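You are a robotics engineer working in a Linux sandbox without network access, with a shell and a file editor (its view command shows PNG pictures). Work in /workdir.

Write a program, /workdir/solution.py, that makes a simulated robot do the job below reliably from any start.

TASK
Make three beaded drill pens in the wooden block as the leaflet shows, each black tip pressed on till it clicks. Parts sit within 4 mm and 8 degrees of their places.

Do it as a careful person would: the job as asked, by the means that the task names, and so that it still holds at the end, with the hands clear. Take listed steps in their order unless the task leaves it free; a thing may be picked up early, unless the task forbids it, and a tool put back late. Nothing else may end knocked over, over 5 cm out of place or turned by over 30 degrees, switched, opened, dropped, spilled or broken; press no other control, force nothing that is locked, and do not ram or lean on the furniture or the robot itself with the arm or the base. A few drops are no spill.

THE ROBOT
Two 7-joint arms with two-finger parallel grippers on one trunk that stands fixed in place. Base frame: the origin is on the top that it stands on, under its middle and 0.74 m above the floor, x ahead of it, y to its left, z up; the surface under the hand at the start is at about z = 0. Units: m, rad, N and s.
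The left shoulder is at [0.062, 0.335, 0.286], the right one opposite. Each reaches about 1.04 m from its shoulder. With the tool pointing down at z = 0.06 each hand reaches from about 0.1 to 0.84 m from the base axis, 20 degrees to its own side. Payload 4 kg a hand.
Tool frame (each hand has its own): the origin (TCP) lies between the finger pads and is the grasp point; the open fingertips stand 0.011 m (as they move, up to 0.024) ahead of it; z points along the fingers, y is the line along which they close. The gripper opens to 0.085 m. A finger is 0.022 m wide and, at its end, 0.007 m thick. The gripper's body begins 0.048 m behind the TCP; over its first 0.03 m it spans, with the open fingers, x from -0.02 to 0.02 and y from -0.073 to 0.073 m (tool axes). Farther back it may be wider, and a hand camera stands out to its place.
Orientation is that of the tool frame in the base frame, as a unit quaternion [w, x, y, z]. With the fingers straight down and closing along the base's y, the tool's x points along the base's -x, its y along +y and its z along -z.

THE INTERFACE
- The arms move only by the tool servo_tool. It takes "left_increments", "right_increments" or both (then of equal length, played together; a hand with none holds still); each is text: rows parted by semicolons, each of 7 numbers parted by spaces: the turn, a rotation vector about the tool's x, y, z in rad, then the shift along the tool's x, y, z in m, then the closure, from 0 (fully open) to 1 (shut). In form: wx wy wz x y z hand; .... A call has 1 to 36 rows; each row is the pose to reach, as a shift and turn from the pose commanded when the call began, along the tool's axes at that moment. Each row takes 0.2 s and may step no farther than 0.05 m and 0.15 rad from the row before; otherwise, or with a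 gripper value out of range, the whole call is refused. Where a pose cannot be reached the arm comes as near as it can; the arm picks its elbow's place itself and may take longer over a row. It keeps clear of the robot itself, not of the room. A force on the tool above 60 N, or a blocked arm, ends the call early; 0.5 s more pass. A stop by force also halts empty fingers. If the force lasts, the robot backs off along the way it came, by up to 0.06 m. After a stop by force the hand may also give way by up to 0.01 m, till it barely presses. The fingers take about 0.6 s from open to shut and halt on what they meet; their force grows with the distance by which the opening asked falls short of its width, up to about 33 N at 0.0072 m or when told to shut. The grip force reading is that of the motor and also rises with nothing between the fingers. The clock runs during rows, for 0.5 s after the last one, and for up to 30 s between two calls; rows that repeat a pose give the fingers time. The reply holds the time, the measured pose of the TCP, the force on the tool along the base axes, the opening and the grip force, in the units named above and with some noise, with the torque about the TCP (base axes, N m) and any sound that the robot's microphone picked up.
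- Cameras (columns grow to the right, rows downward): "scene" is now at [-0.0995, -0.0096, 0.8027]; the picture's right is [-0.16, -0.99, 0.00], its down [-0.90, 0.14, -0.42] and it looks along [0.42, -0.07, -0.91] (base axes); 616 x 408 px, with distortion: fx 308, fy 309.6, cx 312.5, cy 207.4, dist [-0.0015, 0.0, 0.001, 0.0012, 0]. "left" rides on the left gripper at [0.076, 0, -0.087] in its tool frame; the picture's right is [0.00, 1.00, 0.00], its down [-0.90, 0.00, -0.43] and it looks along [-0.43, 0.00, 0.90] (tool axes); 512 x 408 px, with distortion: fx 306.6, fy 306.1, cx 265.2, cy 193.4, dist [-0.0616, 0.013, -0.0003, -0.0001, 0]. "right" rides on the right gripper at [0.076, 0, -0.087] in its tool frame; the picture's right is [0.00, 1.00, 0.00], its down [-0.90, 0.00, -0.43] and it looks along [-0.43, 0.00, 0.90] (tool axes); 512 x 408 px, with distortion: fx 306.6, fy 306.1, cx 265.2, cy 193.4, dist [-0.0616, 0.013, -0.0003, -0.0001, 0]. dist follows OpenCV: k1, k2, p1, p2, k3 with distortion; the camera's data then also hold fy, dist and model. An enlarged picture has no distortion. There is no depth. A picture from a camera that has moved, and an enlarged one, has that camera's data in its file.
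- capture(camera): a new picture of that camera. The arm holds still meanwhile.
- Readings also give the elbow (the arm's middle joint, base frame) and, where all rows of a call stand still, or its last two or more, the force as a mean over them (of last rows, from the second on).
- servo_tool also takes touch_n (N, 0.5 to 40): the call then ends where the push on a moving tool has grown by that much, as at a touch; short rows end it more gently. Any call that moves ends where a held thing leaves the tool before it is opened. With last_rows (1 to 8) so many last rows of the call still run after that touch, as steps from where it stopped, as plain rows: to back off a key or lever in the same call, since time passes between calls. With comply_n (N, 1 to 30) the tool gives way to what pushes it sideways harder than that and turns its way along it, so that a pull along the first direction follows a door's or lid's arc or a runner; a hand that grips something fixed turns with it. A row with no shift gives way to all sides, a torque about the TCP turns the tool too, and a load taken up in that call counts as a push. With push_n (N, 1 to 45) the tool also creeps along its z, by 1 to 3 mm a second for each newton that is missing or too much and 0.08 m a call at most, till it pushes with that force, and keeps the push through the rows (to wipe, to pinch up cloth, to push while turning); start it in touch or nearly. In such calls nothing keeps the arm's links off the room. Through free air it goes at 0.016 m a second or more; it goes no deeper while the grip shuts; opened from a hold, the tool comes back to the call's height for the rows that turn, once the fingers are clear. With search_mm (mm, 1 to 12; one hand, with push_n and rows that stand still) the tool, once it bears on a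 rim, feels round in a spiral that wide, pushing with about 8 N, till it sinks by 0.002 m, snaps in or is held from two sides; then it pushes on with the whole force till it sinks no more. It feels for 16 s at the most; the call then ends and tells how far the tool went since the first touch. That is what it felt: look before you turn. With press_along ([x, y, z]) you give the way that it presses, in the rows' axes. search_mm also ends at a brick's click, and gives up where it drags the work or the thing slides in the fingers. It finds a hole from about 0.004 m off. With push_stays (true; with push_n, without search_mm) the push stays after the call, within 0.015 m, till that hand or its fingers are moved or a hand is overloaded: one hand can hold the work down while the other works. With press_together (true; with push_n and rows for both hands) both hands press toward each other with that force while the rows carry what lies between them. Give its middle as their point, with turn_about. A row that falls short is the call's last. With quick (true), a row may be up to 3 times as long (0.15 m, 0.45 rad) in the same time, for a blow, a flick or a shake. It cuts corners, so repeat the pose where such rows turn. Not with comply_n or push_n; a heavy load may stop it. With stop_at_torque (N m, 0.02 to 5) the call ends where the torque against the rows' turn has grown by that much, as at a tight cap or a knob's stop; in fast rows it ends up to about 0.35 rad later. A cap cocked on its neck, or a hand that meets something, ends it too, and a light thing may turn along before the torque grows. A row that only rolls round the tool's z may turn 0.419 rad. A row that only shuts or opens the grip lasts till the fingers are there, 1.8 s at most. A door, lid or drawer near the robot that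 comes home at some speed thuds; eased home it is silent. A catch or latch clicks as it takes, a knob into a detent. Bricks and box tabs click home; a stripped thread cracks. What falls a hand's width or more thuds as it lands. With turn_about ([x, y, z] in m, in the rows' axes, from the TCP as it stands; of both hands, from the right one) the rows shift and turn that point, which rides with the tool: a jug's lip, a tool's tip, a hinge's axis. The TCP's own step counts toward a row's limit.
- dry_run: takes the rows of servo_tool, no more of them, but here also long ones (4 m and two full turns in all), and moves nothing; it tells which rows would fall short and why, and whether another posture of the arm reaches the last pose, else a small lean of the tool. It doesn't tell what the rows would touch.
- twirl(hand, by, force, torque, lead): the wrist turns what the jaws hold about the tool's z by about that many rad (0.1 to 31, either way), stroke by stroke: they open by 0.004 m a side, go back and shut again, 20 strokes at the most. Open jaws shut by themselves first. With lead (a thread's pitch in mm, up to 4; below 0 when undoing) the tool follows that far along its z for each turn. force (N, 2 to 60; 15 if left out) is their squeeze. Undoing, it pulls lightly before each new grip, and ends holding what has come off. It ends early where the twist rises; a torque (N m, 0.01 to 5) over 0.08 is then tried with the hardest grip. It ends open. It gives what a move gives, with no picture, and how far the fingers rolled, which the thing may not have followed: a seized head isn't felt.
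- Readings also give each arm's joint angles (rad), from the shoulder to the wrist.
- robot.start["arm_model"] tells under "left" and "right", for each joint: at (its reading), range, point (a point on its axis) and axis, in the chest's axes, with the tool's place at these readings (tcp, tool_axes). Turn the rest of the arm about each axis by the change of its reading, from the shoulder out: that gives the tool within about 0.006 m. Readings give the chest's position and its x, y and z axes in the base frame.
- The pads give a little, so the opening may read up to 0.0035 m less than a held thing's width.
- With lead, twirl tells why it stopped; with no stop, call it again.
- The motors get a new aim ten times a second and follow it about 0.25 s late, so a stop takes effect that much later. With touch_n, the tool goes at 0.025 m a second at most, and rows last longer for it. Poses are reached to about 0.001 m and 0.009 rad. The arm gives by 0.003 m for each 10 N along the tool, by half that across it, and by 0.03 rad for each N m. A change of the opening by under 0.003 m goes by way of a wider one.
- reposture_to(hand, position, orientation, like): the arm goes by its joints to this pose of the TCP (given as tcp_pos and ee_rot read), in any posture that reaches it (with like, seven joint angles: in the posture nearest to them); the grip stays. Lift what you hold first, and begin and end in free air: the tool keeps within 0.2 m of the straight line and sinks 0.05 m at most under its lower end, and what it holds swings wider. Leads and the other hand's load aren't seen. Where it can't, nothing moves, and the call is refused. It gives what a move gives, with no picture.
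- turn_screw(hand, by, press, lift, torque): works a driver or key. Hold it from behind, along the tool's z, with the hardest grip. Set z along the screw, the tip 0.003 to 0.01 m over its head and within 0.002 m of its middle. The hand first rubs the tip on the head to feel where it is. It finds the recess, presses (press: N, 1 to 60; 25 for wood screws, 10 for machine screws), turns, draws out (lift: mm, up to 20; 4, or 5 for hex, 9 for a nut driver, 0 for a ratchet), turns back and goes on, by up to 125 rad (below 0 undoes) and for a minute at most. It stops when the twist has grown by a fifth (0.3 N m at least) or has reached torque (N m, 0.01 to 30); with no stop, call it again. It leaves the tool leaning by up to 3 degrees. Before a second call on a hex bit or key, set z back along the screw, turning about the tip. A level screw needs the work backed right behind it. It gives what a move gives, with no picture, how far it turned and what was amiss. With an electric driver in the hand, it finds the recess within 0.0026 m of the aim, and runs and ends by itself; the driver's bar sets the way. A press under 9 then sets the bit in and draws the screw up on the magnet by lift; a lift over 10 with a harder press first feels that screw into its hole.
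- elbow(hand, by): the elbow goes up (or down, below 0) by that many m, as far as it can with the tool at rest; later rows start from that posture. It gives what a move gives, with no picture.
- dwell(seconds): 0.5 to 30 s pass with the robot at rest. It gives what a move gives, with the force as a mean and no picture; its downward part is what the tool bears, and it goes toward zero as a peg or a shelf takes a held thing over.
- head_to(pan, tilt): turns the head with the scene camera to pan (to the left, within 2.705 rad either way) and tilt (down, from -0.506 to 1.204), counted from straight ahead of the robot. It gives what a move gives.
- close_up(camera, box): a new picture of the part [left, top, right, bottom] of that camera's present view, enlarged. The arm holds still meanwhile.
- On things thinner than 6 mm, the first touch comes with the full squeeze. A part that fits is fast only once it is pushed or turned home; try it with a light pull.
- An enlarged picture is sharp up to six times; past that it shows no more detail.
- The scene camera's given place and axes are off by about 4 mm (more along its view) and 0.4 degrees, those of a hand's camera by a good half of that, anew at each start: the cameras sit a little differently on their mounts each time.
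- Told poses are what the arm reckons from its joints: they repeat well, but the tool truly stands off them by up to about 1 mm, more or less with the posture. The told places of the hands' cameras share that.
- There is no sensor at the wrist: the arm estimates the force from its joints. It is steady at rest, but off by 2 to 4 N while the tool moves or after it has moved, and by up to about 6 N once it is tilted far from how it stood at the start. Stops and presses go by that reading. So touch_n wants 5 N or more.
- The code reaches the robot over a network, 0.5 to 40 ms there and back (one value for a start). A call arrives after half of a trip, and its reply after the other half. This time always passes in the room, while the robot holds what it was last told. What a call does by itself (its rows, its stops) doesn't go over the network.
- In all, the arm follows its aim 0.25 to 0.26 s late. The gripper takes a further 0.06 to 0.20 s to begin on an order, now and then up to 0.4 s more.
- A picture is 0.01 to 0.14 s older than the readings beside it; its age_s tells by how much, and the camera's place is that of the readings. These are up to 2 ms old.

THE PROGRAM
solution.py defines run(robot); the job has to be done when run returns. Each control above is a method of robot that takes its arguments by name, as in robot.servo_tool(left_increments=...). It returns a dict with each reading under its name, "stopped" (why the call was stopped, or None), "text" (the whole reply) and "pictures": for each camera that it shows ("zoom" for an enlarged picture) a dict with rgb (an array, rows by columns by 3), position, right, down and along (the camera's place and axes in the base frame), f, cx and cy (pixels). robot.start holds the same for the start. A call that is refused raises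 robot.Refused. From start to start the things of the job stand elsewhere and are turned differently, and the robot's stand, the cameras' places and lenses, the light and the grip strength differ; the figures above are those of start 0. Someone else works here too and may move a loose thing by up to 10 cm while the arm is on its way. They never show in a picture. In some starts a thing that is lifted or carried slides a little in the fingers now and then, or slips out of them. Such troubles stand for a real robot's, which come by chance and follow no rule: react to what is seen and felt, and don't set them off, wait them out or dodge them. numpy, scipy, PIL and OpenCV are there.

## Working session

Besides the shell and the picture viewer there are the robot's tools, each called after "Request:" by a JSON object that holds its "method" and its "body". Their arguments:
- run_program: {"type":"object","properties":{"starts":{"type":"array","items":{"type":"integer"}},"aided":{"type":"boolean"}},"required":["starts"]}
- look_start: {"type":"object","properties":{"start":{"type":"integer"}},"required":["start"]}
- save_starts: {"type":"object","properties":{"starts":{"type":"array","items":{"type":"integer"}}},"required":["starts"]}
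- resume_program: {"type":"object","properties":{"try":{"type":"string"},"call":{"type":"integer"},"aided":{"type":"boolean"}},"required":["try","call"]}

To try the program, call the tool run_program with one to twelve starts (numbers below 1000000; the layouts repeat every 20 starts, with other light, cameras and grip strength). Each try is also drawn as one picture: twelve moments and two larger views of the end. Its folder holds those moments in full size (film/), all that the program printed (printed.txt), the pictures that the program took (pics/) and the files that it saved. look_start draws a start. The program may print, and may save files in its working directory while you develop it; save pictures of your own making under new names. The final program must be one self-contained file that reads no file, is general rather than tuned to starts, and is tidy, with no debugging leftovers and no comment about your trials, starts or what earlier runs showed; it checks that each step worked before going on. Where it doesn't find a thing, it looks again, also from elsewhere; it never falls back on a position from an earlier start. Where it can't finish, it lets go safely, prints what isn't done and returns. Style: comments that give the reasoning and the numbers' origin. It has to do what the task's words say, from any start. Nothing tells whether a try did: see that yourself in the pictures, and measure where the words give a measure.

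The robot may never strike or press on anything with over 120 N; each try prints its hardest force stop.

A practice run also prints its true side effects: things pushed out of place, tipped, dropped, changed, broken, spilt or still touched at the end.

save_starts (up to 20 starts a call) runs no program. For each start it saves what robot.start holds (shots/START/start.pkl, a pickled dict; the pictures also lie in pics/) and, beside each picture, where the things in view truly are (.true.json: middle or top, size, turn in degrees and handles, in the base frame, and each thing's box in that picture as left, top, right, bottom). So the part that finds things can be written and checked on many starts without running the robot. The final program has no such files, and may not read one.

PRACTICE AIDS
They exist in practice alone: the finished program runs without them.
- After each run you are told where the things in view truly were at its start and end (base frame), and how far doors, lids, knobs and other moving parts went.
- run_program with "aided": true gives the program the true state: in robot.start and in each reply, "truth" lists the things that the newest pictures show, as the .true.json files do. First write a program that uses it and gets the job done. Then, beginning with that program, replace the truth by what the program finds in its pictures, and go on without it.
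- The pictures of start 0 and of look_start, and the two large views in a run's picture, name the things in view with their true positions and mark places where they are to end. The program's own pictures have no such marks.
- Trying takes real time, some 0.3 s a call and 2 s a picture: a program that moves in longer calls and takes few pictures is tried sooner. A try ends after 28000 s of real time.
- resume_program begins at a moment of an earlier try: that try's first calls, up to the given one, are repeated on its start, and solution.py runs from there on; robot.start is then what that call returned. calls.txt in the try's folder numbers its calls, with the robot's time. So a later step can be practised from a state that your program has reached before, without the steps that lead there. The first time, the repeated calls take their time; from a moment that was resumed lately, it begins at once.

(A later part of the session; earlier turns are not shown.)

```bash
cd /workdir; cat dev/p5_motion.py dev/p6_plan.py
```

```text
# ------------------------------------------------------------------------------------------------
# Moving the arms
# ------------------------------------------------------------------------------------------------

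class Trouble(Exception):
    """A step didn't work. The job lets go of what it holds, looks again and has another try."""


class Hopeless(Trouble):
    """No other try can help."""


# A row may step 0.05 m and 0.15 rad; a call may have 36 rows.
ROW_STEP, ROW_TURN, CALL_ROWS = 0.046, 0.138, 36
# Resting places: high enough for the other arm to work below and to leave the head's view free.
# The right arm has the wall beside it, so it can't swing out as the left one does.
REST = {"left": pose([0.33, 0.55, 0.36], tool_rotation(0)), "right": pose([0.38, -0.31, 0.42], tool_rotation(0))}


def room_at(hand, tools, joints, spheres, solids, enough, margin=0):
    """The clearance of hand and arm at each of these poses; the margin is for the hand."""
    elbow, wrist, _ = forward(hand, joints)
    return np.minimum(clearance(placed(spheres, tools), solids, enough) - margin,
                      clearance(arm_spheres(hand, elbow, wrist), solids, enough))


def arc(hand, start, goal):
    """The tool's path if the joints turn evenly. It goes round the arm's own column and takes the wrist
    the way round that its range allows."""
    ends = inverse(hand, np.array([start, goal]))[0]
    path = forward(hand, np.linspace(*ends, 200))[2]
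    distance, angle = gap(path[1:], path[:-1])
    effort = np.concatenate([[0], np.cumsum(np.maximum(distance / ROW_STEP, angle / ROW_TURN))])
    shares = np.interp(np.linspace(0, effort[-1], int(effort[-1]) + 2)[1:], effort, np.linspace(0, 1, 200))
    return forward(hand, ends[0] + shares[:, None] * (ends[1] - ends[0]))[2]


def route(hand, start, goal, spheres, solids):
    """Rows that go up, across and down, at the lowest height that leaves room; None if none does."""
    best, most = None, -0.012
    for height in (0, 0.07, 0.10, 0.14, 0.18, 0.22, 0.27, 0.33, 0.40):
        first, last = (shifted(end, Z * max(height - end[2, 3], 0)) for end in (start, goal))
        if inverse(hand, last)[1] < -0.05:
            continue
        across = arc(hand, first, last)
        # The arm follows late and so cuts corners: the middle of a long way needs more room.
        fine = np.concatenate([straight(a, b, 0.016) for a, b in zip([first, *across], across)])
        away = np.minimum(gap(fine, start)[0], gap(fine, goal)[0])
        room = room_at(hand, fine, inverse(hand, fine)[0], spheres, solids, 0.02, np.minimum(0.2 * away, 0.018)).min()
        if room > most + 0.002:
            up, down = (straight(a, b, 0.035) if gap(a, b)[0] > 0 else np.empty((0, 4, 4))
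                        for a, b in ((start, first), (last, goal)))
            best, most = (up, across, down), room
        if room > 0:
            break
    return best


class Arms:
    """The robot's readings, and moves that keep clear of the bench."""

    def __init__(self, robot):
        self.robot, self.reply, self.bench = robot, robot.start, None
        self.asked = {hand: FULL_OPENING for hand in HANDS}
        self.load = None        # the part in the working hand
        self.hold = None        # its pose in the tool's frame
        self.clicks = 0

    def call(self, control, **arguments):
        try:
            reply = getattr(self.robot, control)(**arguments)
        except self.robot.Refused as refusal:
            raise Trouble(f"{control} was refused: {refusal}") from None
        self.clicks += any(word in str(reply.get("heard")) for word in ("snap", "click"))
        if "left_tcp_pos" in reply:
            self.reply = reply
        return reply

    def tool(self, hand):
        w, x, y, z = self.reply[hand + "_ee_rot"]
        return pose(self.reply[hand + "_tcp_pos"], Rotation.from_quat([x, y, z, w]).as_matrix())

    def joints(self, hand):
        return np.array(self.reply[hand + "_joint angles"])

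    def opening(self, hand):
        return self.reply[hand + "_gripper_width"]

    def grips(self, hand):
        """Whether something keeps the fingers from shutting as far as they were asked to."""
        return self.opening(hand) > max(self.asked[hand], 0) + 0.0015

    def force(self, hand):
        return np.array(self.reply[hand + "_wrist_force"])

    def rows(self, hand, path):
        steps = np.linalg.inv(self.tool(hand)) @ path
        closure = np.clip(1 - self.asked[hand] / FULL_OPENING, 0, 1)
        table = np.column_stack([Rotation.from_matrix(steps[:, :3, :3]).as_rotvec(), steps[:, :3, 3],
                                 np.full(len(steps), closure)])
        return {hand + "_increments": ";".join(" ".join(f"{v:.5f}" for v in row) for row in table)}

    def play(self, hand, path, **options):
        """Run through the poses; tell why the robot stopped early, if it did."""
        for piece in np.array_split(path, -(-len(path) // CALL_ROWS)):
            if gap(self.tool(hand), piece[0])[0] > 0.0495 or gap(self.tool(hand), piece[0])[1] > 0.1485:
                return "the arm fell short"
            reply = self.call("servo_tool", **self.rows(hand, piece), **options)
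            if reply["stopped"]:
                return reply["stopped"]
        return None

    def line(self, hand, goal, step=0.02, **options):
        return self.play(hand, straight(self.tool(hand), goal, step), **options)

    def settle(self, hand, goal):
        """A long move ends up to 2 mm short. A short one makes that up, and brings the arm to rest."""
        for _ in range(3):
            self.line(hand, goal)
            distance, angle = gap(self.tool(hand), goal)
            if distance < 0.0003 and angle < 0.005:
                break

    def set_opening(self, hand, opening):
        """One row that only works the fingers lasts till they are there."""
        self.asked[hand] = opening
        self.call("servo_tool", **{hand + "_increments":
                                   f"0 0 0 0 0 0 {np.clip(1 - opening / FULL_OPENING, 0, 1):.4f}"})

    def obstacles(self, hand, without=None, resting=False):
        """All that this arm must not touch; the other arm as it stands, or as it will rest."""
        idle = other(hand)
        joints = inverse(idle, REST[idle])[0] if resting and not self.rests(idle) else self.joints(idle)
        return TRUNK + arm_solids(idle, joints) + (self.bench.solids(without) if self.bench else [])

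    def outline(self, hand):
        spheres = hand_spheres(self.opening(hand) if self.load else self.asked[hand])
        return np.vstack([spheres, self.load.shape.spheres(self.hold)]) if self.load else spheres

    def travel(self, hand, goal):
        """Move through free air. Rows are quick, but let the elbow wander; where it would wander far
        or come near the wall, the arm crosses by its joints instead, which also rights the elbow."""
        way = route(hand, self.tool(hand), goal, self.outline(hand), self.obstacles(hand))
        if way is None:
            raise Trouble(f"the {hand} arm finds no free way")
        up, across, down = way
        path = np.concatenate([up, across, down])
        course = follow(hand, self.joints(hand), path)
        elbows, wrists, _ = forward(hand, course)
        strays = np.linalg.norm(elbows - forward(hand, inverse(hand, path)[0])[0], axis=-1)
        if (strays[-1] < 0.10 and np.all(np.abs(course) < JOINT_LIMIT - 0.02)
                and clearance(arm_spheres(hand, elbows, wrists), self.obstacles(hand)).min() > 0):
            stopped = self.play(hand, path)
        else:
            stopped = self.play(hand, up) if len(up) else None
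            stopped = stopped or self.call(
                "reposture_to", hand=hand, position=across[-1, :3, 3].tolist(),
                orientation=Rotation.from_matrix(across[-1, :3, :3]).as_quat()[[3, 0, 1, 2]].tolist(),
                like=inverse(hand, across[-1])[0].tolist())["stopped"]
            stopped = stopped or (self.play(hand, down) if len(down) else None)
        distance, angle = gap(self.tool(hand), goal)
        if stopped or distance > 0.01 or angle > 0.05:
            raise Trouble(f"the {hand} arm didn't arrive: {stopped or 'it fell short'}")

    def rests(self, hand):
        return gap(self.tool(hand), REST[hand])[0] < 0.02

    def rest(self, hand):
        if not self.rests(hand):
            self.travel(hand, REST[hand])

    def rest_both(self):
        for hand in HANDS:
            self.rest(hand)

    def bring(self, hand, goal, opening):
        """Take an empty hand there. Only one arm works at a time, while the other rests."""
        self.rest(other(hand))
        self.asked[hand] = opening
        self.travel(hand, goal)
        if abs(self.opening(hand) - opening) > 0.0015:
            self.set_opening(hand, opening)
        self.settle(hand, goal)


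# ------------------------------------------------------------------------------------------------
# Choosing a hand, a hold and a way to put the part down. Costs are in rough units of risk.
# ------------------------------------------------------------------------------------------------

FINGER_GAP = 0.0045     # between each open pad and the part; camera and arm together err by about 1 mm
RELEASE_GAP = 0.0035    # the same when it is let go
TIGHT = 8.5             # a plan of this cost holds by a pad's corner and has hardly a millimetre of room
STANDOFF = 0.045        # from this far back the camera sees the part well ahead of the fingertips


@dataclass
class Goal:
    """Poses to choose from for a held part: its seat on a pen, or spots to set it down for a better hold."""
    shape: Shape
    spots: np.ndarray
    pen: int = None

    def __post_init__(self):
        # Each spot stands for all the turns, and for both ends, that are as good.
        step = self.shape.period if self.shape.period and self.pen is not None else np.radians(15)
        turns = pose(rotation=turn(Z, np.arange(0, 2 * np.pi - 1e-6, step)))
        if self.shape.reversible:
            turns = np.concatenate([turns, turns @ pose(rotation=turn(X, np.pi))])
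        self.spots = (np.reshape(self.spots, (-1, 1, 4, 4)) @ turns).reshape(-1, 4, 4)

    @property
    def rise(self):
        """How far above the spot the part is brought first: high enough to see what it goes onto."""
        if self.pen is None:
            return 0.03
        top = BLOCK_TOP if self.shape is BARREL else ROD_TOP
        return top + 0.010 + self.shape.radius - self.shape.foot - self.spots[0, 2, 3]

    @property
    def mouth(self):
        """Where the close fit begins: the hole in the block, the top of the barrel's body, or the rod's."""
        height = BLOCK_TOP if self.shape is BARREL else BODY_TOP if self.shape is GRIP else ROD_TOP
        return np.append(self.spots[0, :2, 3], height)

    @property
    def entry(self):
        """How far above its seat the part is then. A barrel's nib and cone go in first."""
        return self.mouth[2] - self.shape.foot - self.spots[0, 2, 3] - 0.0143 * (self.shape is BARREL)

    def tools(self, hold):
        """The tool poses that put a part there that is held in this way. At a pen the camera has to see
        the part from the side, and a tip has to be pressed along the fingers."""
        tools = self.spots @ np.linalg.inv(hold)
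        if self.pen is None:
            return tools[(tilt_of(tools) < np.radians(58)) & (np.abs(tools[:, 2, 1]) < 0.4)]
        sight = tools[:, 2, :3] @ unit(0.02 * Z - CAMERA_AT)
        return tools[(tilt_of(tools) < np.radians(20 if self.shape is TIP else 92)) & (sight > -0.945) & (sight < 0.1)]


@dataclass
class Plan:
    hand: str
    pick: np.ndarray        # the tool's pose when the fingers shut
    width: float            # of what they shut on
    goal: Goal
    cost: float


def tilt_of(tools):
    return np.arccos(np.clip(-tools[..., 2, 2], -1, 1))


def standoff(tools, by=STANDOFF):
    return shifted(tools, -by * tools[..., :3, 2])


def within_pad(across, back):
    """How far inside a pad's rounded outline a point lies that is so far behind the fingertips."""
    beyond = np.stack([np.abs(across) - 0.0066, 0.0044 - back], -1)
    return 0.0044 - np.linalg.norm(np.maximum(beyond, 0), axis=-1) - np.minimum(beyond.max(-1), 0)


def holds(part, stretch):
    """Tool poses that take the part by its sides, and their costs. The spin is that of the closing line
    about the part's axis, the slant that of the fingers against the axis. Holds are of one kind if the
    part then sits alike in the hand; the slant is a kind's first number."""
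    shape, (width, low, high) = part.shape, stretch
    spins, slants = np.radians(grid((0, 360, 7.5 if shape.period else 10), (-180, 180, 15 if part.upright else 5)))
    rotations = part.frame[:3, :3] @ tool_rotation(spins, slants)
    rolls = np.arcsin(np.abs(rotations[:, 2, 1]).clip(max=1))
    phases = np.abs(wrap(spins + np.pi / 2 - shape.period / 2, shape.period)) / shape.period if shape.period else 0 * spins
    costs = 2 * rolls + 2 * tilt_of(rotations)
    if shape.kind == "bead":        # it would turn in the fingers till they have two flats
        costs += 3 * phases
    keep = (tilt_of(rotations) < np.radians(56)) & (rolls < np.radians(23))
    rotations, slants, phases, costs = rotations[keep], slants[keep], phases[keep], costs[keep]

    # Where the middle of the part's stretch lies on the pads, and how much of the stretch they then touch.
    across, back = (values[:, None] for values in grid((-0.008, 0.009, 0.002), (-0.004, 0.011, 0.0015)))
    length = high - low
    along = np.linspace(-0.5, 0.5, 15)[:, None, None] * length
    axis = part.axis @ rotations
    inside = within_pad(across + along * axis[:, 0], back - along * axis[:, 2])
    touched = np.clip(inside / 0.002, 0, 1).mean(0) * length / min(length, 0.012)
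    costs = costs + 3 * np.maximum(1 - touched, 0) + 400 * np.maximum(0.006 - inside.max(0), 0) + 60 * np.abs(across)
    place, way = np.nonzero((touched > 0.5) & (inside.max(0) > 0.0025))
    on_pad = np.column_stack([across, 0 * across, fingertips(width) - back])[place]
    middle = part.position + (low + high) / 2 * part.axis
    tools = pose(middle - np.einsum("nij,nj->ni", rotations[way], on_pad), rotations[way])
    return tools, costs[place, way], np.column_stack([slants[way], phases[way].round(2), place])


def pose_costs(hand, stages, solids):
    """The cost of each of many ways to work, given as stages of tool poses and the hand's spheres there;
    infinite where one is out of reach or touches something. Also the joints at the first stage."""
    solved = [inverse(hand, tools) for tools, _ in stages]
    spare = np.min([spare for _, spare in solved], axis=0)
    room = np.where(spare > 0, 0.004, -1.0)
    for (tools, spheres), (joints, _) in zip(stages, solved):
        alive = room > 0
        room[alive] = np.minimum(room[alive], room_at(hand, tools[alive], joints[alive], spheres, solids, 0.004))
    return np.where(room > 0, 2.5 * (1 - room / 0.004) ** 2 + 4 * np.maximum(0.2 - spare, 0), np.inf), solved[0][0]


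def pick_costs(hand, part, tools, width, solids, finger_gap):
    shut, opened = hand_spheres(width), hand_spheres(width + 2 * finger_gap)
    line_of_sight = np.linspace([0, 0, STANDOFF + 0.02], CAMERA_AT, 24)[2:-8]
    looking = np.vstack([opened, np.column_stack([line_of_sight, np.zeros((len(line_of_sight), 2))])])
    thicker = [solid for solid in part.shape.solids(part.frame) if solid.half[0] > width / 2 + 0.002]
    return pose_costs(hand, [
        (tools, shut), (tools, opened), (standoff(tools, 0.012), opened), (standoff(tools, 0.026), opened),
        (standoff(tools), looking), (shifted(tools, 0.04 * Z), opened)], solids + thicker)


def placings(hand, goal, hold, width, solids):
    """The tool poses for putting down a part that is held in this way, with their costs and joints."""
    tools, shut, opened = goal.tools(hold), hand_spheres(width), hand_spheres(width + 2 * RELEASE_GAP)
    costs, joints = pose_costs(hand, [(tools, opened), (standoff(tools, 0.02), opened), (standoff(tools), opened)] + [
        (shifted(tools, share * goal.rise * Z), shut) for share in (0, 0.2, 0.6, 1)], solids)
    return tools, costs + 1.5 * tilt_of(tools), joints


def within_reach(hand, tools, bounds, solids):
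    """The holds that are worth a closer test, the cheapest first. Those of one rotation lie within 12 mm
    of each other, so one of them tells whether the arm and the bulk of the hand have room."""
    order = np.argsort(bounds)[:np.isfinite(bounds).sum()]
    _, first, alike = np.unique(tools[order, :3, :3].reshape(-1, 9) @ np.sqrt(np.arange(2, 11)),
                                return_index=True, return_inverse=True)
    spheres, samples = hand_spheres(0.02), tools[order[first]]
    joints, spare = inverse(hand, samples)
    room = room_at(hand, samples, joints, spheres[spheres[:, 3] > 0.02], solids, 0)
    return order[((spare > -0.05) & (room > -0.012))[alike]]


def best_plan(arms, part, stretch, goal, hands=HANDS, finger_gap=FINGER_GAP, inertia=0.25):
    """The cheapest hold that also lets the part be brought to its goal, or None. Holds are tried in the
    order of the least that they can cost, so the search can stop soon after the first that works."""
    (tools, own_costs, kinds), width = holds(part, stretch), stretch[0]
    in_hand, bounds = np.linalg.inv(tools) @ part.frame, own_costs.copy()
    for slant, first in zip(*np.unique(kinds[:, 0], return_index=True)):
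        bounds[kinds[:, 0] == slant] += 1.5 * tilt_of(goal.tools(in_hand[first])).min(initial=np.inf)
    if goal.pen is not None and part.shape is not BARREL:       # the rod must stay clear of the palm
        rod = in_hand[:, :3, 3] - np.sign(in_hand[:, 2:3, 2]) * in_hand[:, :3, 2] * (ROD_TOP - goal.spots[0, 2, 3])
        bounds[(rod[:, 2] < -0.044) & (np.abs(rod[:, 0]) < 0.025)] = np.inf
    solids = {hand: arms.obstacles(hand, part, resting=True) for hand in hands}
    queues = {hand: within_reach(hand, tools, bounds, solids[hand]) for hand in hands}
    best, onward, failures = Plan(None, None, width, goal, 100), {}, Counter()
    while True:
        options = []
        for hand, queue in queues.items():
            hopeless = [slant for (whose, slant), count in failures.items() if whose == hand and count > 12]
            batch, queues[hand] = np.split(
                queue[(bounds[queue] < best.cost - 1) & ~np.isin(kinds[queue, 0], hopeless)], [400])
            costs, joints = pick_costs(hand, part, tools[batch], width, solids[hand], finger_gap)
            costs += inertia * np.abs(joints - inverse(hand, arms.tool(hand))[0]).max(-1) + 0.4 * arms.rests(hand)
            options += zip(costs + bounds[batch], costs + own_costs[batch], [hand] * len(batch), batch, joints)
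        if not options:
            return best if best.hand else None
        for bound, cost, hand, i, joints in sorted(options, key=lambda option: option[0]):
            if bound > best.cost - 0.3:
                break
            if failures[hand, kinds[i, 0]] > 12:
                continue
            kind = (hand, *kinds[i])
            if kind not in onward:
                onward[kind] = placings(hand, goal, in_hand[i], width, solids[hand])
                failures[hand, kinds[i, 0]] += not np.isfinite(onward[kind][1]).any()
            places, costs, joints_there = onward[kind]
            costs = cost + costs + 0.25 * np.abs(joints_there - joints).max(-1)
            if costs.min(initial=np.inf) < best.cost - 0.2:
                spheres = hand_spheres(0.03)
                if (route(hand, arms.tool(hand), standoff(tools[i]), spheres, solids[hand]) and
                        route(hand, shifted(tools[i], 0.04 * Z), shifted(places[costs.argmin()], goal.rise * Z),
                              spheres, solids[hand])):
                    best = Plan(hand, tools[i], width, goal, costs.min())
                else:
                    failures[hand, kinds[i, 0]] += 3


def first_plan(arms, part, goals, **options):
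    """The plan for the first of the goals that has one, and by the first stretch that has one."""
    plans = (best_plan(arms, part, stretch, goal, **options) for goal in goals for stretch in part.shape.stretches)
    return next(filter(None, plans), None)


def free_places(bench, part):
    """A few places on the board to set a part down: roomy ones, and of those the ones near the block."""
    x, y = grid((-0.07, 0.135, 0.02), (-0.36, 0.37, 0.02))
    points = apply(bench.frame, np.column_stack([x, y, 0 * x + BOARD_TOP]))
    in_the_way = [solid for solid in bench.solids(part) + TRUNK if solid.frame[2, 3] > BOARD_TOP]
    room = np.min([solid.distance(points + 0.006 * Z) for solid in in_the_way], axis=0)
    merit, places = np.minimum(room, 0.06) - 0.05 * np.hypot(x - 0.06, y), []
    for i in np.argsort(-merit):
        if room[i] > 0.025 and all(np.linalg.norm(points[i] - place) > 0.1 for place in places):
            places.append(points[i])
    return places[:3]


def standing_spots(bench, part):
    return [pose(place - part.shape.foot * Z) for place in free_places(bench, part)] if part.shape is not BARREL else []


def lying_spots(bench, part):
    if part.shape is BARREL:
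        return [way for way in bench.frame @ RACK
                if all(gap(way, known.frame)[0] > 0.045 for known in bench.loose if known is not part)]
    return [pose(place + part.shape.width / 2 * Z, turn(Z, bearing) @ frame_along(X, Z))
            for place in free_places(bench, part)[:2]
            for bearing in np.arange(0, np.pi if part.shape.reversible else 6.2, np.pi / 4)]


def onward_goals(bench, part, pen):
    """Where a part may go next if it can be tipped up on the way: onto its pen, or else to stand."""
    goals, spots = [Goal(part.shape, bench.seat(pen, part.shape), pen)], standing_spots(bench, part)
    return goals + [Goal(part.shape, spots)] if spots and not part.upright else goals


def plan_for(arms, part, pen, **options):
    """The plan that gets the part onto the pen, by way of another resting place if that is safer; or None."""
    bench = arms.bench
    direct = first_plan(arms, part, onward_goals(bench, part, pen), **options)
    if direct and direct.cost < TIGHT:
        return direct
    frame, rated = part.frame, []
    for part.frame in (standing_spots if part.upright else lying_spots)(bench, part):
        plan = first_plan(arms, part, onward_goals(bench, part, pen))
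        rated += [(plan.cost, part.frame)] if plan and plan.cost < (direct.cost - 2 if direct else np.inf) else []
    part.frame = frame
    spots = [spot for cost, spot in rated if cost < min(cost for cost, _ in rated) + 1]
    detour = first_plan(arms, part, [Goal(part.shape, spots)], **options) if spots else None
    return min(filter(None, (direct, detour)), key=lambda plan: plan.cost, default=None)


def viewpoints(arms, point, distance, hands=HANDS, unlike=None):
    """Hands and tool poses, the handiest first, that have the camera look at the point from this far;
    if a line of sight is given, then from a clearly different side."""
    rotations = tool_rotation(*grid((0, 6.2, np.pi / 12), (-0.45, 0.7, 0.225)))
    tools = pose(point - rotations @ (CAMERA_AT + distance * CAMERA_LOOKS), rotations)
    sights = rotations @ CAMERA_LOOKS
    tools = tools[(sights[:, 2] < -0.6) & (True if unlike is None else sights @ unlike < np.cos(0.42))]
    options = []
    for hand in hands:
        solids = arms.obstacles(hand, resting=True)
        costs, joints = pose_costs(hand, [(tools, hand_spheres(0.03) + [0, 0, 0, 0, 0.008])], solids)
        costs += 2 * tilt_of(tools) + 0.4 * np.abs(joints - inverse(hand, arms.tool(hand))[0]).max(-1)
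        free = np.flatnonzero(np.isfinite(costs))
        if len(free):
            beside = [solid for solid in solids if solid.distance(point) > 0.005]
            free = free[~hidden(apply(tools[free], [CAMERA_AT])[:, 0], point, beside)]
        options += [(costs[i] + 0.5 * arms.rests(hand), hand, tools[i]) for i in free]
    return [option[1:] for option in sorted(options, key=lambda option: option[0])]
```

```bash
cd /workdir; cat dev/p7_find.py; sed -n 1,230p dev/p8_job.py
```

```text
# ------------------------------------------------------------------------------------------------
# Finding things in pictures
# ------------------------------------------------------------------------------------------------

# How each colour shows: its red, green and blue as shares of the strongest of the three, and the tone
# of that one against the floor's. These are medians over pictures from all three cameras.
LOOKS = {"silver": (1, 0.90, 0.78, -0.21), "lilac": (1, 0.78, 0.89, -0.40), "red": (1, 0.32, 0.30, -0.11),
         "green": (0.50, 1, 0.47, -0.32), "purple": (0.87, 0.50, 1, -0.40), "orange": (1, 0.53, 0.21, 0.04),
         "teal": (0.41, 1, 0.93, -0.24), "pink": (1, 0.54, 0.66, 0.06), "yellow": (1, 0.81, 0.19, 0.06),
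         "blue": (0.40, 0.57, 1, -0.26), "white": (1, 0.96, 0.88, 0.12), "black": (1, 0.90, 0.80, -1.10)}
COARSE = (0.003, 0.0015, 0.0007)                 # blurs for pictures with a pixel or two to the mm
FINE = (0.003, 0.0015, 0.0007, 0.0004, 0.0002)   # and for enlarged ones with eight or so
MEASURED = 1.0                                   # the score given to a part after a close look
STANDING, LYING, LEANING = np.pi / 2, 0, 0.6     # slopes of a part's axis


def best_matches(view, frames, points, bright):
    """The few frames under which the picture is most nearly bright and dark at the points as told."""
    seen = view.tones_at(apply(frames, points)).mean(-1)
    agreement = unit(seen - seen.mean(-1, keepdims=True)) @ (bright - bright.mean())
    return frames[np.argsort(-agreement)[:8]]


def find_block(view, model):
    """The dark block on its pale board, anywhere within the arms' reach."""
    x, y = grid((-0.09, 0.15, 0.012), (-0.13, 0.135, 0.012))
    beyond = np.maximum(np.abs(x + 0.012) - 0.040, np.abs(y) - 0.105)
    points = np.column_stack([x, y, np.where(beyond > 0, BOARD_TOP, BLOCK_TOP)])
    keep = (beyond < -0.004) | (beyond > np.where(x > 0, 0.025, 0.008))     # the block hides what is behind it
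    x, y, yaw = grid((0.15, 0.52, 0.012), (-0.3, 0.3, 0.012), (-0.32, 0.33, 0.08))
    frames = best_matches(view, pose(np.column_stack([x, y, 0 * x]), turn(Z, yaw)), points[keep], beyond[keep] > 0)
    return best_fit([Fit(model, frame, [0.008, 0.008, 0, 0, 0, 0.04]) for frame in frames],
                    [view], (0.012, 0.006, 0.003))


def find_leaflet(view, bench_frame):
    """The white sheet with its dark panel, behind the board."""
    y, z = grid((-0.24, 0.25, 0.02), (-0.025, 0.11, 0.014))
    within = [(y < left) & (y > right) & (z > bottom) & (z < top) for left, right, bottom, top in (SHEET, PANEL)]
    points, shades = np.column_stack([0 * y, y, z]), np.select(within[::-1], [0, 1], 0.7)
    x, y, yaw = grid((0.16, 0.36, 0.012), (-0.3, 0.3, 0.012), (-0.32, 0.33, 0.08))
    frames = bench_frame @ pose(np.column_stack([x, y, 0 * x]), turn(Z, yaw) @ turn(Y, LEAFLET_LEAN))
    return best_fit([Fit(LEAFLET_MODEL, frame, [0.008, 0.008, 0, 0, 0.01, 0.04])
                     for frame in best_matches(view, frames, points, shades)], [view], (0.012, 0.006, 0.003))


def floors(bench, view, point):
    """The places on the line of sight through the point where a small part could rest, each with the
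    height of its floor. Near an edge there are two."""
    places, covered = [], False
    for corners in (BLOCK, BOARD, TABLE):
        place = view.level_with(point, corners[1][2] + 0.008)
        if bench.over(corners, place, 0.004) and not covered:
            places.append((place, corners[1][2]))
        covered = covered or bench.over(corners, place, -0.004)
    return places


def resting_fits(shape, view, point, floor, slope):
    """Guesses for a part that rests on this floor where the point shows, its axis at about this slope."""
    if slope == STANDING:
        centre = view.level_with(point, floor - shape.foot)
        return [Fit(shape.model, pose(centre, turn(Z, yaw)), [0.003, 0.003, 0.0003, 0, 0, 0.2 * bool(shape.period)])
                for yaw in np.arange(0, shape.period or 0.1, 0.4)]
    centre = view.level_with(point, floor + (shape.width * np.cos(slope) + min(shape.length, 0.04) * np.sin(slope)) / 2)
    # A bead lies on a flat, and a tip with its blade any way up. What shows of a barrel is its body.
    rolls, rolling = ((0, np.pi / 2), 0.5) if shape is TIP else ((shape.period / 2,), 0.1 * (slope > 0))
    step, ahead, lengthwise = (0.26, 0.018, 0.012) if shape is BARREL else (0.52, 0, 0.16 * shape.length)
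    spread = [0.002 if slope else 0.0003, 0.003, lengthwise, step / 2, 0.25 if slope else 0.03, rolling]
    fits = []
    for bearing in np.arange(0, np.pi if shape.reversible and not slope else 6.2, step):
        axes = turn(Z, bearing) @ turn(Y, -slope) @ frame_along(X, Z)
        fits += [Fit(shape.model, pose(centre + ahead * axes[:, 2], axes @ turn(Z, roll)), spread, axes)
                 for roll in rolls]
    return fits


def misfit(colour, tones, floor_tones):
    """How far these tones are from the colour's, in units of their usual scatter. Gloss makes a strong
    colour paler or deeper and lends black the hue of its floor; only greys differ by brightness."""
    middle, look = np.median(tones, axis=0), np.array(LOOKS[colour])
    error = np.append(np.exp(middle - middle.max()), middle.max() - floor_tones.max()) - look
    paler = np.append(1 - look[:3], 0)
    error -= 0.55 * paler * (error @ paler) / max(paler @ paler, 0.25)
    scatter = np.array([0.075, 0.06, 0.085, 0.2 if colour in ("silver", "white", "black") else 0.5])
    return np.linalg.norm(error / scatter) / (1.6 if colour == "black" else 1)


def colour_misfit(view, part):
    """The same for what the picture shows within the part's outline."""
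    corners = max(part.shape.pieces, key=len) * 0.85
    outline = cv2.convexHull(np.rint(view.project(apply(part.frame, corners))).astype(np.int32))
    within = cv2.fillConvexPoly(np.zeros(view.size[::-1], np.uint8), outline, 1) > 0
    around = part.position + 0.02 * turn(view.frame[:3, 2], np.arange(0, 6.2, 0.2)) @ view.frame[:3, 0]
    floor_tones = np.median(view.tones_at(around[None])[0], axis=0)
    return misfit(part.colour, view.tones[within], floor_tones) if within.any() else np.inf


def table_scale(view):
    return view.scale(view.level_with(view.position + view.ray(view.size / 2), 0))


def blobs(view):
    """Spots of about a bead's size that are more colourful, brighter or darker than what is round them:
    how marked each is, a point on the line of sight to it, the tones in its middle and those round it."""
    scale = table_scale(view)
    floor = np.log(cv2.medianBlur(view.rgb, int(0.025 * scale) * 2 + 1).astype(np.float32) + 12)
    change = cv2.GaussianBlur(view.tones, (0, 0), 1) - floor
    grey = change.mean(-1)
    near, reach = int(0.003 * scale) + 1, np.ones((int(0.008 * scale) * 2 + 1,) * 2, np.uint8)
    for contrast in (3 * np.linalg.norm(change - grey[..., None], axis=-1), 2 * grey, -0.7 * grey):
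        smooth = cv2.GaussianBlur(contrast.clip(0, 2), (0, 0), 0.0055 * scale)
        # The lesser of the two curvatures: a spot falls off every way, an edge or a seam only one way.
        xx, yy, xy = (cv2.Sobel(smooth, -1, *order, scale=(0.0055 * scale) ** 2 / 4)
                      for order in ((2, 0), (0, 2), (1, 1)))
        marked = cv2.GaussianBlur(-(xx + yy) - np.hypot(xx - yy, 2 * xy), (0, 0), 1)
        for row, column in np.argwhere((marked == cv2.dilate(marked, reach)) & (marked > 0.04)):
            if view.inside(np.array([column, row]), 0.014 * scale):
                tones = view.tones[row - near:row + near + 1, column - near:column + near + 1].reshape(-1, 3)
                yield marked[row, column], view, view.position + view.ray([column, row]), tones, floor[row, column]


def judged(views, bench, colour, fits, blurs, cover=(), draws=150):
    """The best of the guesses, as a part. Its score is that of its edges, less for a wrong colour and
    for being sunk in the board or the block."""
    fit = best_fit(fits, views, blurs, cover, draws)
    part = Part(colour, fit.frame)
    points = apply(part.frame, part.shape.corners)
    sunk = max(np.minimum(bench.local(corners, points) - corners[0] + Z, corners[1] - bench.local(corners, points))
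               .min(-1).max() for corners in (BOARD, BLOCK))
    part.score = fit.score - 0.02 * colour_misfit(views[-1], part) ** 2 - 0.15 * (sunk > 0.003)
    return part


def identify(view, bench, colour, point, blurs, enough, cover=(), draws=150):
    """How a part of this colour would best explain what shows at the point. Rarer ways to rest are
    tried only while the commoner ones score less than enough."""
    best = Part(colour, pose(point), -np.inf)
    for slope in (STANDING, LYING, LEANING)[colour == "silver":]:
        for _, floor in floors(bench, view, point) if best.score < enough else ():
            fits = resting_fits(SHAPE_OF[colour], view, point, floor, slope)
            part = judged([view], bench, colour, fits, blurs, cover, draws)
            part.score -= 0.03 * (slope == LEANING)
            best = max(best, part, key=lambda part: part.score)
        if best.score < 0.05 and slope == LYING:
            break
    return best


def covers(part, view, point, border):
    sight = view.position + np.outer(np.linalg.norm(part.position - view.position) + np.arange(-0.03, 0.03, 0.003),
                                     unit(point - view.position))
    return min(solid.distance(sight).min() for solid in part.shape.solids(part.frame)) <= border


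def sightings(views, bench, blockers):
    """The loose parts that these pictures seem to show."""
    wanted, found = [colour for colour in LOOKS if bench.missing(colour)], []
    for slot in (bench.frame @ RACK).reshape(-1, 2, 4, 4) if "silver" in wanted else ():
        middle = slot[:, :3, 3].mean(0)
        view = min(views, key=lambda view: np.abs(view.project(middle) / view.size - 0.5).max())
        if view.inside(view.project(middle), 0.03 * view.scale(middle)):
            fits = [Fit(BARREL.model, way, [0.003, 0.001, 0.0005, 0, 0, 0.01]) for way in slot]
            part = judged([view], bench, "silver", fits, COARSE)
            found += [part] * bool(part.score > 0.3)
    if len(found) >= bench.missing("silver") > 0:
        wanted.remove("silver")
    markings = apply(bench.block, np.vstack([HOLES, DOTS]))
    for marked, view, point, tones, floor_tones in sorted((blob for view in views for blob in blobs(view)),
                                                          key=lambda blob: -blob[0]):
        places = floors(bench, view, point)
        if (not places or any(part.score > 0.33 and covers(part, view, point, 0.004) for part in found)
                or np.linalg.norm(markings - view.level_with(point, BLOCK_TOP), axis=-1).min() < 0.008
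                or hidden(view.position, places[0][0], blockers)):
            continue
        rivals = [identify(view, bench, colour, point, COARSE, 0.38) for colour in wanted
                  if misfit(colour, tones, floor_tones) < 2.8]
        if rivals:
            found.append(max(rivals, key=lambda part: part.score))
            found[-1].score -= max(0.15 - marked, 0)
    return found


def in_plain_view(views, points, blockers):
    return np.any([view.inside(view.project(points), 0.02 * table_scale(view)) & (view.depth(points) > 0)
                   for view in views], axis=0) & ~hidden(views[0].position, points, blockers)


def notice(views, bench, blockers):
    """Bring the list of loose parts up to date with pictures from one place. Sure sightings are all
    kept, doubtful ones only while too few parts of their colour are known."""
    found = sightings(views, bench, blockers)
    for part in found:
        part.score -= 0.12 * sum(decoy.colour == part.colour and gap(decoy.frame, part.frame)[0] < 0.015
                                 for decoy in bench.decoys)
    found += [part for part in bench.loose
              if part.score >= MEASURED or not in_plain_view(views, part.position, blockers)]
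    bench.loose = []
    for part in sorted(found, key=lambda part: -part.score):
        lacking = sum(known.colour == part.colour for known in bench.loose) < bench.missing(part.colour)
        if (part.score > (0.27 if lacking else 0.42)
                and all(gap(part.frame, known.frame)[0] > 0.013 for known in bench.loose)):
            bench.loose.append(part)


# ------------------------------------------------------------------------------------------------
# Looking
# ------------------------------------------------------------------------------------------------

# A true fit scores 0.45 to 0.8, one that has the thing wrongly turned less, one to the bare bench under 0.2.
SURE, PRESENT = 0.42, 0.3
# The stretch of table, in the bench's frame, over which parts are looked for.
SEARCH_X, SEARCH_Y = (-0.30, 0.24), (-0.53, 0.46)


class Eyes:
    """The three cameras, and the corrections from their told places to their true ones."""

    def __init__(self, arms):
        self.arms = arms
        self.lenses = {camera: View(picture) for camera, picture in arms.reply["pictures"].items()}
        self.mounts = {hand: np.linalg.inv(arms.tool(hand)) @ self.lenses[hand].told for hand in HANDS}
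        self.corrections = {camera: np.eye(4) for camera in self.lenses}

    def lens(self, camera):
        """The camera as it stands now, to aim with; its picture is an old one."""
        lens = self.lenses[camera]
        told = self.arms.tool(camera) @ self.mounts[camera] if camera in HANDS else lens.told
        lens.frame = told @ self.corrections[camera]
        return lens

    def wide(self, camera):
        picture = self.arms.call("capture", camera=camera)["pictures"][camera]
        self.lenses[camera] = View(picture)
        return View(picture, self.corrections[camera])

    def enlarged(self, camera, middle, share):
        size = self.lenses[camera].size
        half = np.clip(share, 1 / 6, 1) * size / 2
        middle = np.clip(middle, half, size - half)
        corners = np.rint([middle - half, middle + half]).astype(int).ravel().tolist()
        return View(self.arms.call("close_up", camera=camera, box=corners)["pictures"]["zoom"],
                    self.corrections[camera])

    def close(self, camera, points, border):
        """An enlarged picture of these points with a border (m) round them."""
        lens = self.lens(camera)
        pixels, margin = lens.project(points), border * lens.scale(np.mean(points, axis=0))
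        low, high = np.maximum(pixels.min(0) - margin, 0), np.minimum(pixels.max(0) + margin, lens.size)
        return self.enlarged(camera, (low + high) / 2, np.max((high - low) / lens.size))

    def tiles(self, points):
        """The head's view of all between these points, in overlapping pieces of two pixels to the mm."""
        lens, share = self.lens("scene"), 1 / 4.5
        pixels, size = lens.project(points), share * lens.size
        low, high = np.maximum(pixels.min(0), 0), np.minimum(pixels.max(0), lens.size)
        columns, rows = (np.linspace(a + step / 2, b - step / 2, int((b - a - step) / (step - 12)) + 2)
                         for a, b, step in zip(low, high, size))
        return [self.enlarged("scene", np.array([column, row]), share) for row in rows for column in columns]

    def fingers(self, hand):
        return finger_model(self.arms.opening(hand)), self.arms.tool(hand)


class Scout:
    """Finds out where things are, and keeps the bench's record of them true."""

    def __init__(self, arms):
        self.arms, self.eyes = arms, Eyes(arms)

    @property
    def bench(self):
        return self.arms.bench

    def get_bearings(self):
        """Find block and leaflet with the head, and then the block again with a hand, which knows its own
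        camera's place to a fraction of a millimetre. The difference is the error of the head's camera."""
        view = self.eyes.lens("scene")
        for pan in (0, 0.4, -0.4, None):
            block = find_block(view, BENCH_MODEL)
            leaflet = find_leaflet(view, block.frame)
            if block.score > SURE and leaflet.score > PRESENT:
                break
            if pan is None:
                raise Hopeless("the block and the leaflet aren't to be seen")
            self.arms.rest_both()
            self.arms.call("head_to", pan=pan, tilt=1.1)
            view = self.eyes.wide("scene")
        self.arms.bench = Bench(block.frame, block.frame, leaflet.frame)
        self.arms.rest_both()
        for hand in HANDS:
            self.calibrate(hand)
        self.bench.frame = self.bench.block = self.measure_bench()
        self.bench.leaflet = self.bench.frame @ np.linalg.inv(block.frame) @ leaflet.frame
        self.survey(calibrate=True)

    def calibrate(self, hand):
        """If something behind the pads blurs their outline, turn the hand and look again."""
        pads = [(0.005, side * 0.0455, fingertips(FULL_OPENING) - 0.012) for side in (1, -1)]
        for bearing in (0.5, -0.5, 1.0, 0):
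            tool = self.arms.tool(hand)
            correction, score = camera_correction(
                [self.eyes.close(hand, apply(tool, [pad]), 0.024) for pad in pads], tool)
            if score > SURE:
                self.eyes.corrections[hand] = correction
                return
            self.arms.travel(hand, pose(REST[hand][:3, 3], tool_rotation(bearing)))
        raise Trouble(f"the {hand} camera doesn't see its own fingers")

    def look_at(self, point, distance, unlike=None):
        """Aim a hand's camera at the point; tell which hand it is, or None if neither can."""
        for hand, tool in viewpoints(self.arms, point, distance, unlike=unlike)[:12:2]:
            if route(hand, self.arms.tool(hand), tool, hand_spheres(0.03), self.arms.obstacles(hand, resting=True)):
                self.arms.bring(hand, tool, 0.03)
                return hand
        return None

    def measure_bench(self):
        sight = None
        for _ in range(3):
            hand = self.look_at(self.bench.point(-0.012, 0, BLOCK_TOP), 0.22, sight)
            if hand is None:
                break
            view = self.eyes.wide(hand)
            fits = [Fit(BENCH_MODEL, shifted(self.bench.frame, [x, y, 0]), [0.005, 0.005, 0.0003, 0, 0, 0.015])
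                    for x in (-0.01, 0, 0.01) for y in (-0.01, 0, 0.01)]
            fit = best_fit(fits, [view], (0.008, 0.004, 0.002, 0.001, 0.0005), [self.eyes.fingers(hand)], 500)
            if fit.score > SURE:
                return fit.frame
            sight = view.frame[:3, 2]
        raise Trouble("the hands' cameras don't find the block")

    def blockers(self, camera):
        """What may stand between this camera and a loose part."""
        fixed = replace(self.bench, loose=[]).solids() + TRUNK
        for hand in HANDS:
            fixed += ([box(self.arms.tool(hand), [-0.018, -0.075, -0.05], [0.018, 0.075, 0.024])] if hand == camera
                      else arm_solids(hand, self.arms.joints(hand)))
        return fixed

    def survey(self, calibrate=False):
        """Look the table over with the head. The first time, block and board show where its camera truly
        sits; later on, it shows whether they have been shifted."""
        bench = self.bench
        self.arms.rest_both()
        wide = self.eyes.wide("scene")
        views = self.eyes.tiles(apply(bench.frame, [(x, y, 0) for x in SEARCH_X for y in SEARCH_Y]))

        def refit(model, frame, spread):
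            showing = [view for view in views if view.inside(view.project(apply(frame, model.points))).sum() > 40]
            return best_fit([Fit(model, frame, spread)], showing or [wide], (0.008, 0.004, 0.002, 0.001),
                            [(part.shape.model, part.frame) for part in sum(bench.pens, [])], 500)

        if calibrate:
            fit = refit(BENCH_MODEL, bench.frame, [0.006, 0.006, 0.005, 0.007, 0.007, 0.007])
            true = bench.frame @ np.linalg.inv(fit.frame) @ wide.frame if fit.score > SURE else wide.frame
            self.eyes.corrections["scene"] = np.linalg.inv(wide.told) @ true
            for view in views:
                view.frame = true
        else:
            sliding = [0.006, 0.006, 0, 0, 0, 0.02]
            board, block = refit(BOARD_MODEL, bench.frame, sliding), refit(BLOCK_MODEL, bench.block, sliding)
            if block.score < SURE:
                block = refit(BLOCK_MODEL, find_block(wide, BLOCK_MODEL).frame, sliding)
            if block.score < SURE:
                raise Hopeless("the block no longer stands on the board")
            bench.move_block(block.frame)
            bench.frame = board.frame if board.score > SURE else bench.frame
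        notice(views, bench, self.blockers("scene"))
        return views

    def find(self, colour):
        """The loose parts of this colour. If none is known, the head looks; then a hand goes over the
        table, first where the head can't see."""
        def known():
            return [part for part in self.bench.loose if part.colour == colour]

        if not known():
            views = self.survey()
            x, y = grid((*SEARCH_X, 0.03), (*SEARCH_Y, 0.03))
            spots = apply(self.bench.frame, np.column_stack([x, y, 0 * x + 0.016]))
            spots = spots[np.min([solid.distance(spots) for solid in self.blockers("scene")], axis=0) > 0.006]
            urgency = 1.0 + 9 * ~in_plain_view(views, spots, self.blockers("scene"))
            while not known() and urgency.any():
                apart = np.linalg.norm(spots[:, None] - spots, axis=-1)
                chosen = np.argmax((apart < 0.09) @ urgency * (urgency > 0))
                hand = self.look_at(spots[chosen], 0.24)
                if hand:
                    view = self.eyes.wide(hand)
                    notice([view], self.bench, self.blockers(hand))
                    urgency[in_plain_view([view], spots, self.blockers(hand)) & (apart[chosen] < 0.18)] = 0
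                urgency[apart[chosen] < 0.035] = 0
        if not known():
            raise Hopeless(f"no {colour} part is to be found")
        return known()

    def inspect(self, hand, part):
        """Measure a loose part closely. If it isn't there, see what else is near, and tell False."""
        bench = self.bench
        view = self.eyes.close(hand, apply(part.frame, part.shape.corners), 0.014)
        cover = bench.cover(part.position, [part]) + [self.eyes.fingers(hand)]
        rivals = []
        if part.shape is BARREL:
            rivals += [judged([view], bench, part.colour, [Fit(BARREL.model, way, [0.003, 0.002, 0.0005, 0, 0, 0.01])],
                              FINE, cover, 400) for way in bench.frame @ RACK if gap(way, part.frame)[0] < 0.04]
        if all(rival.score < PRESENT for rival in rivals):
            rivals.append(identify(view, bench, part.colour, part.position, FINE, 0.5, cover, 250))
        best = max(rivals, key=lambda rival: rival.score)
        if best.score > PRESENT:
            alike = [Part(colour, best.frame) for colour in LOOKS
                     if SHAPE_OF[colour] is part.shape and bench.missing(colour)]
            truest, wanted = min(alike, key=lambda rival: colour_misfit(view, rival)), part.colour
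            part.colour, part.frame, part.score = truest.colour, best.frame, MEASURED
            return part.colour == wanted
        bench.loose.remove(part)
        bench.decoys.append(part)
        notice([self.eyes.wide(hand)], bench, self.blockers(hand))
        return False

    def measure_hold(self, hand):
        """How the part truly sits in the fingers. The pads centre it and keep it square to their faces,
        but it can slide and swing between them."""
        arms, shape = self.arms, self.arms.load.shape
        tool = arms.tool(hand)
        guess = tool @ arms.hold
        axes = frame_along(guess[:3, 2], np.cross(tool[:3, 1], guess[:3, 2]))
        view = self.eyes.close(hand, apply(guess, shape.corners), 0.009)
        cover = [self.eyes.fingers(hand)]
        long = shape is BARREL
        spread = [0.0012, 0.0004, 0.0012, 0.006 if long else 0.02, 0.02 if long else 0.04, 0.05 * bool(shape.period)]
        fit = best_fit([Fit(shape.model, guess, spread, axes)], [view], FINE[1:], cover, 600)
        if fit.score < 0.5:
            slid = [pose(guess[:3, 3] + axes @ [x, 0, z], turn(axes[:, 1], swing) @ guess[:3, :3])
```

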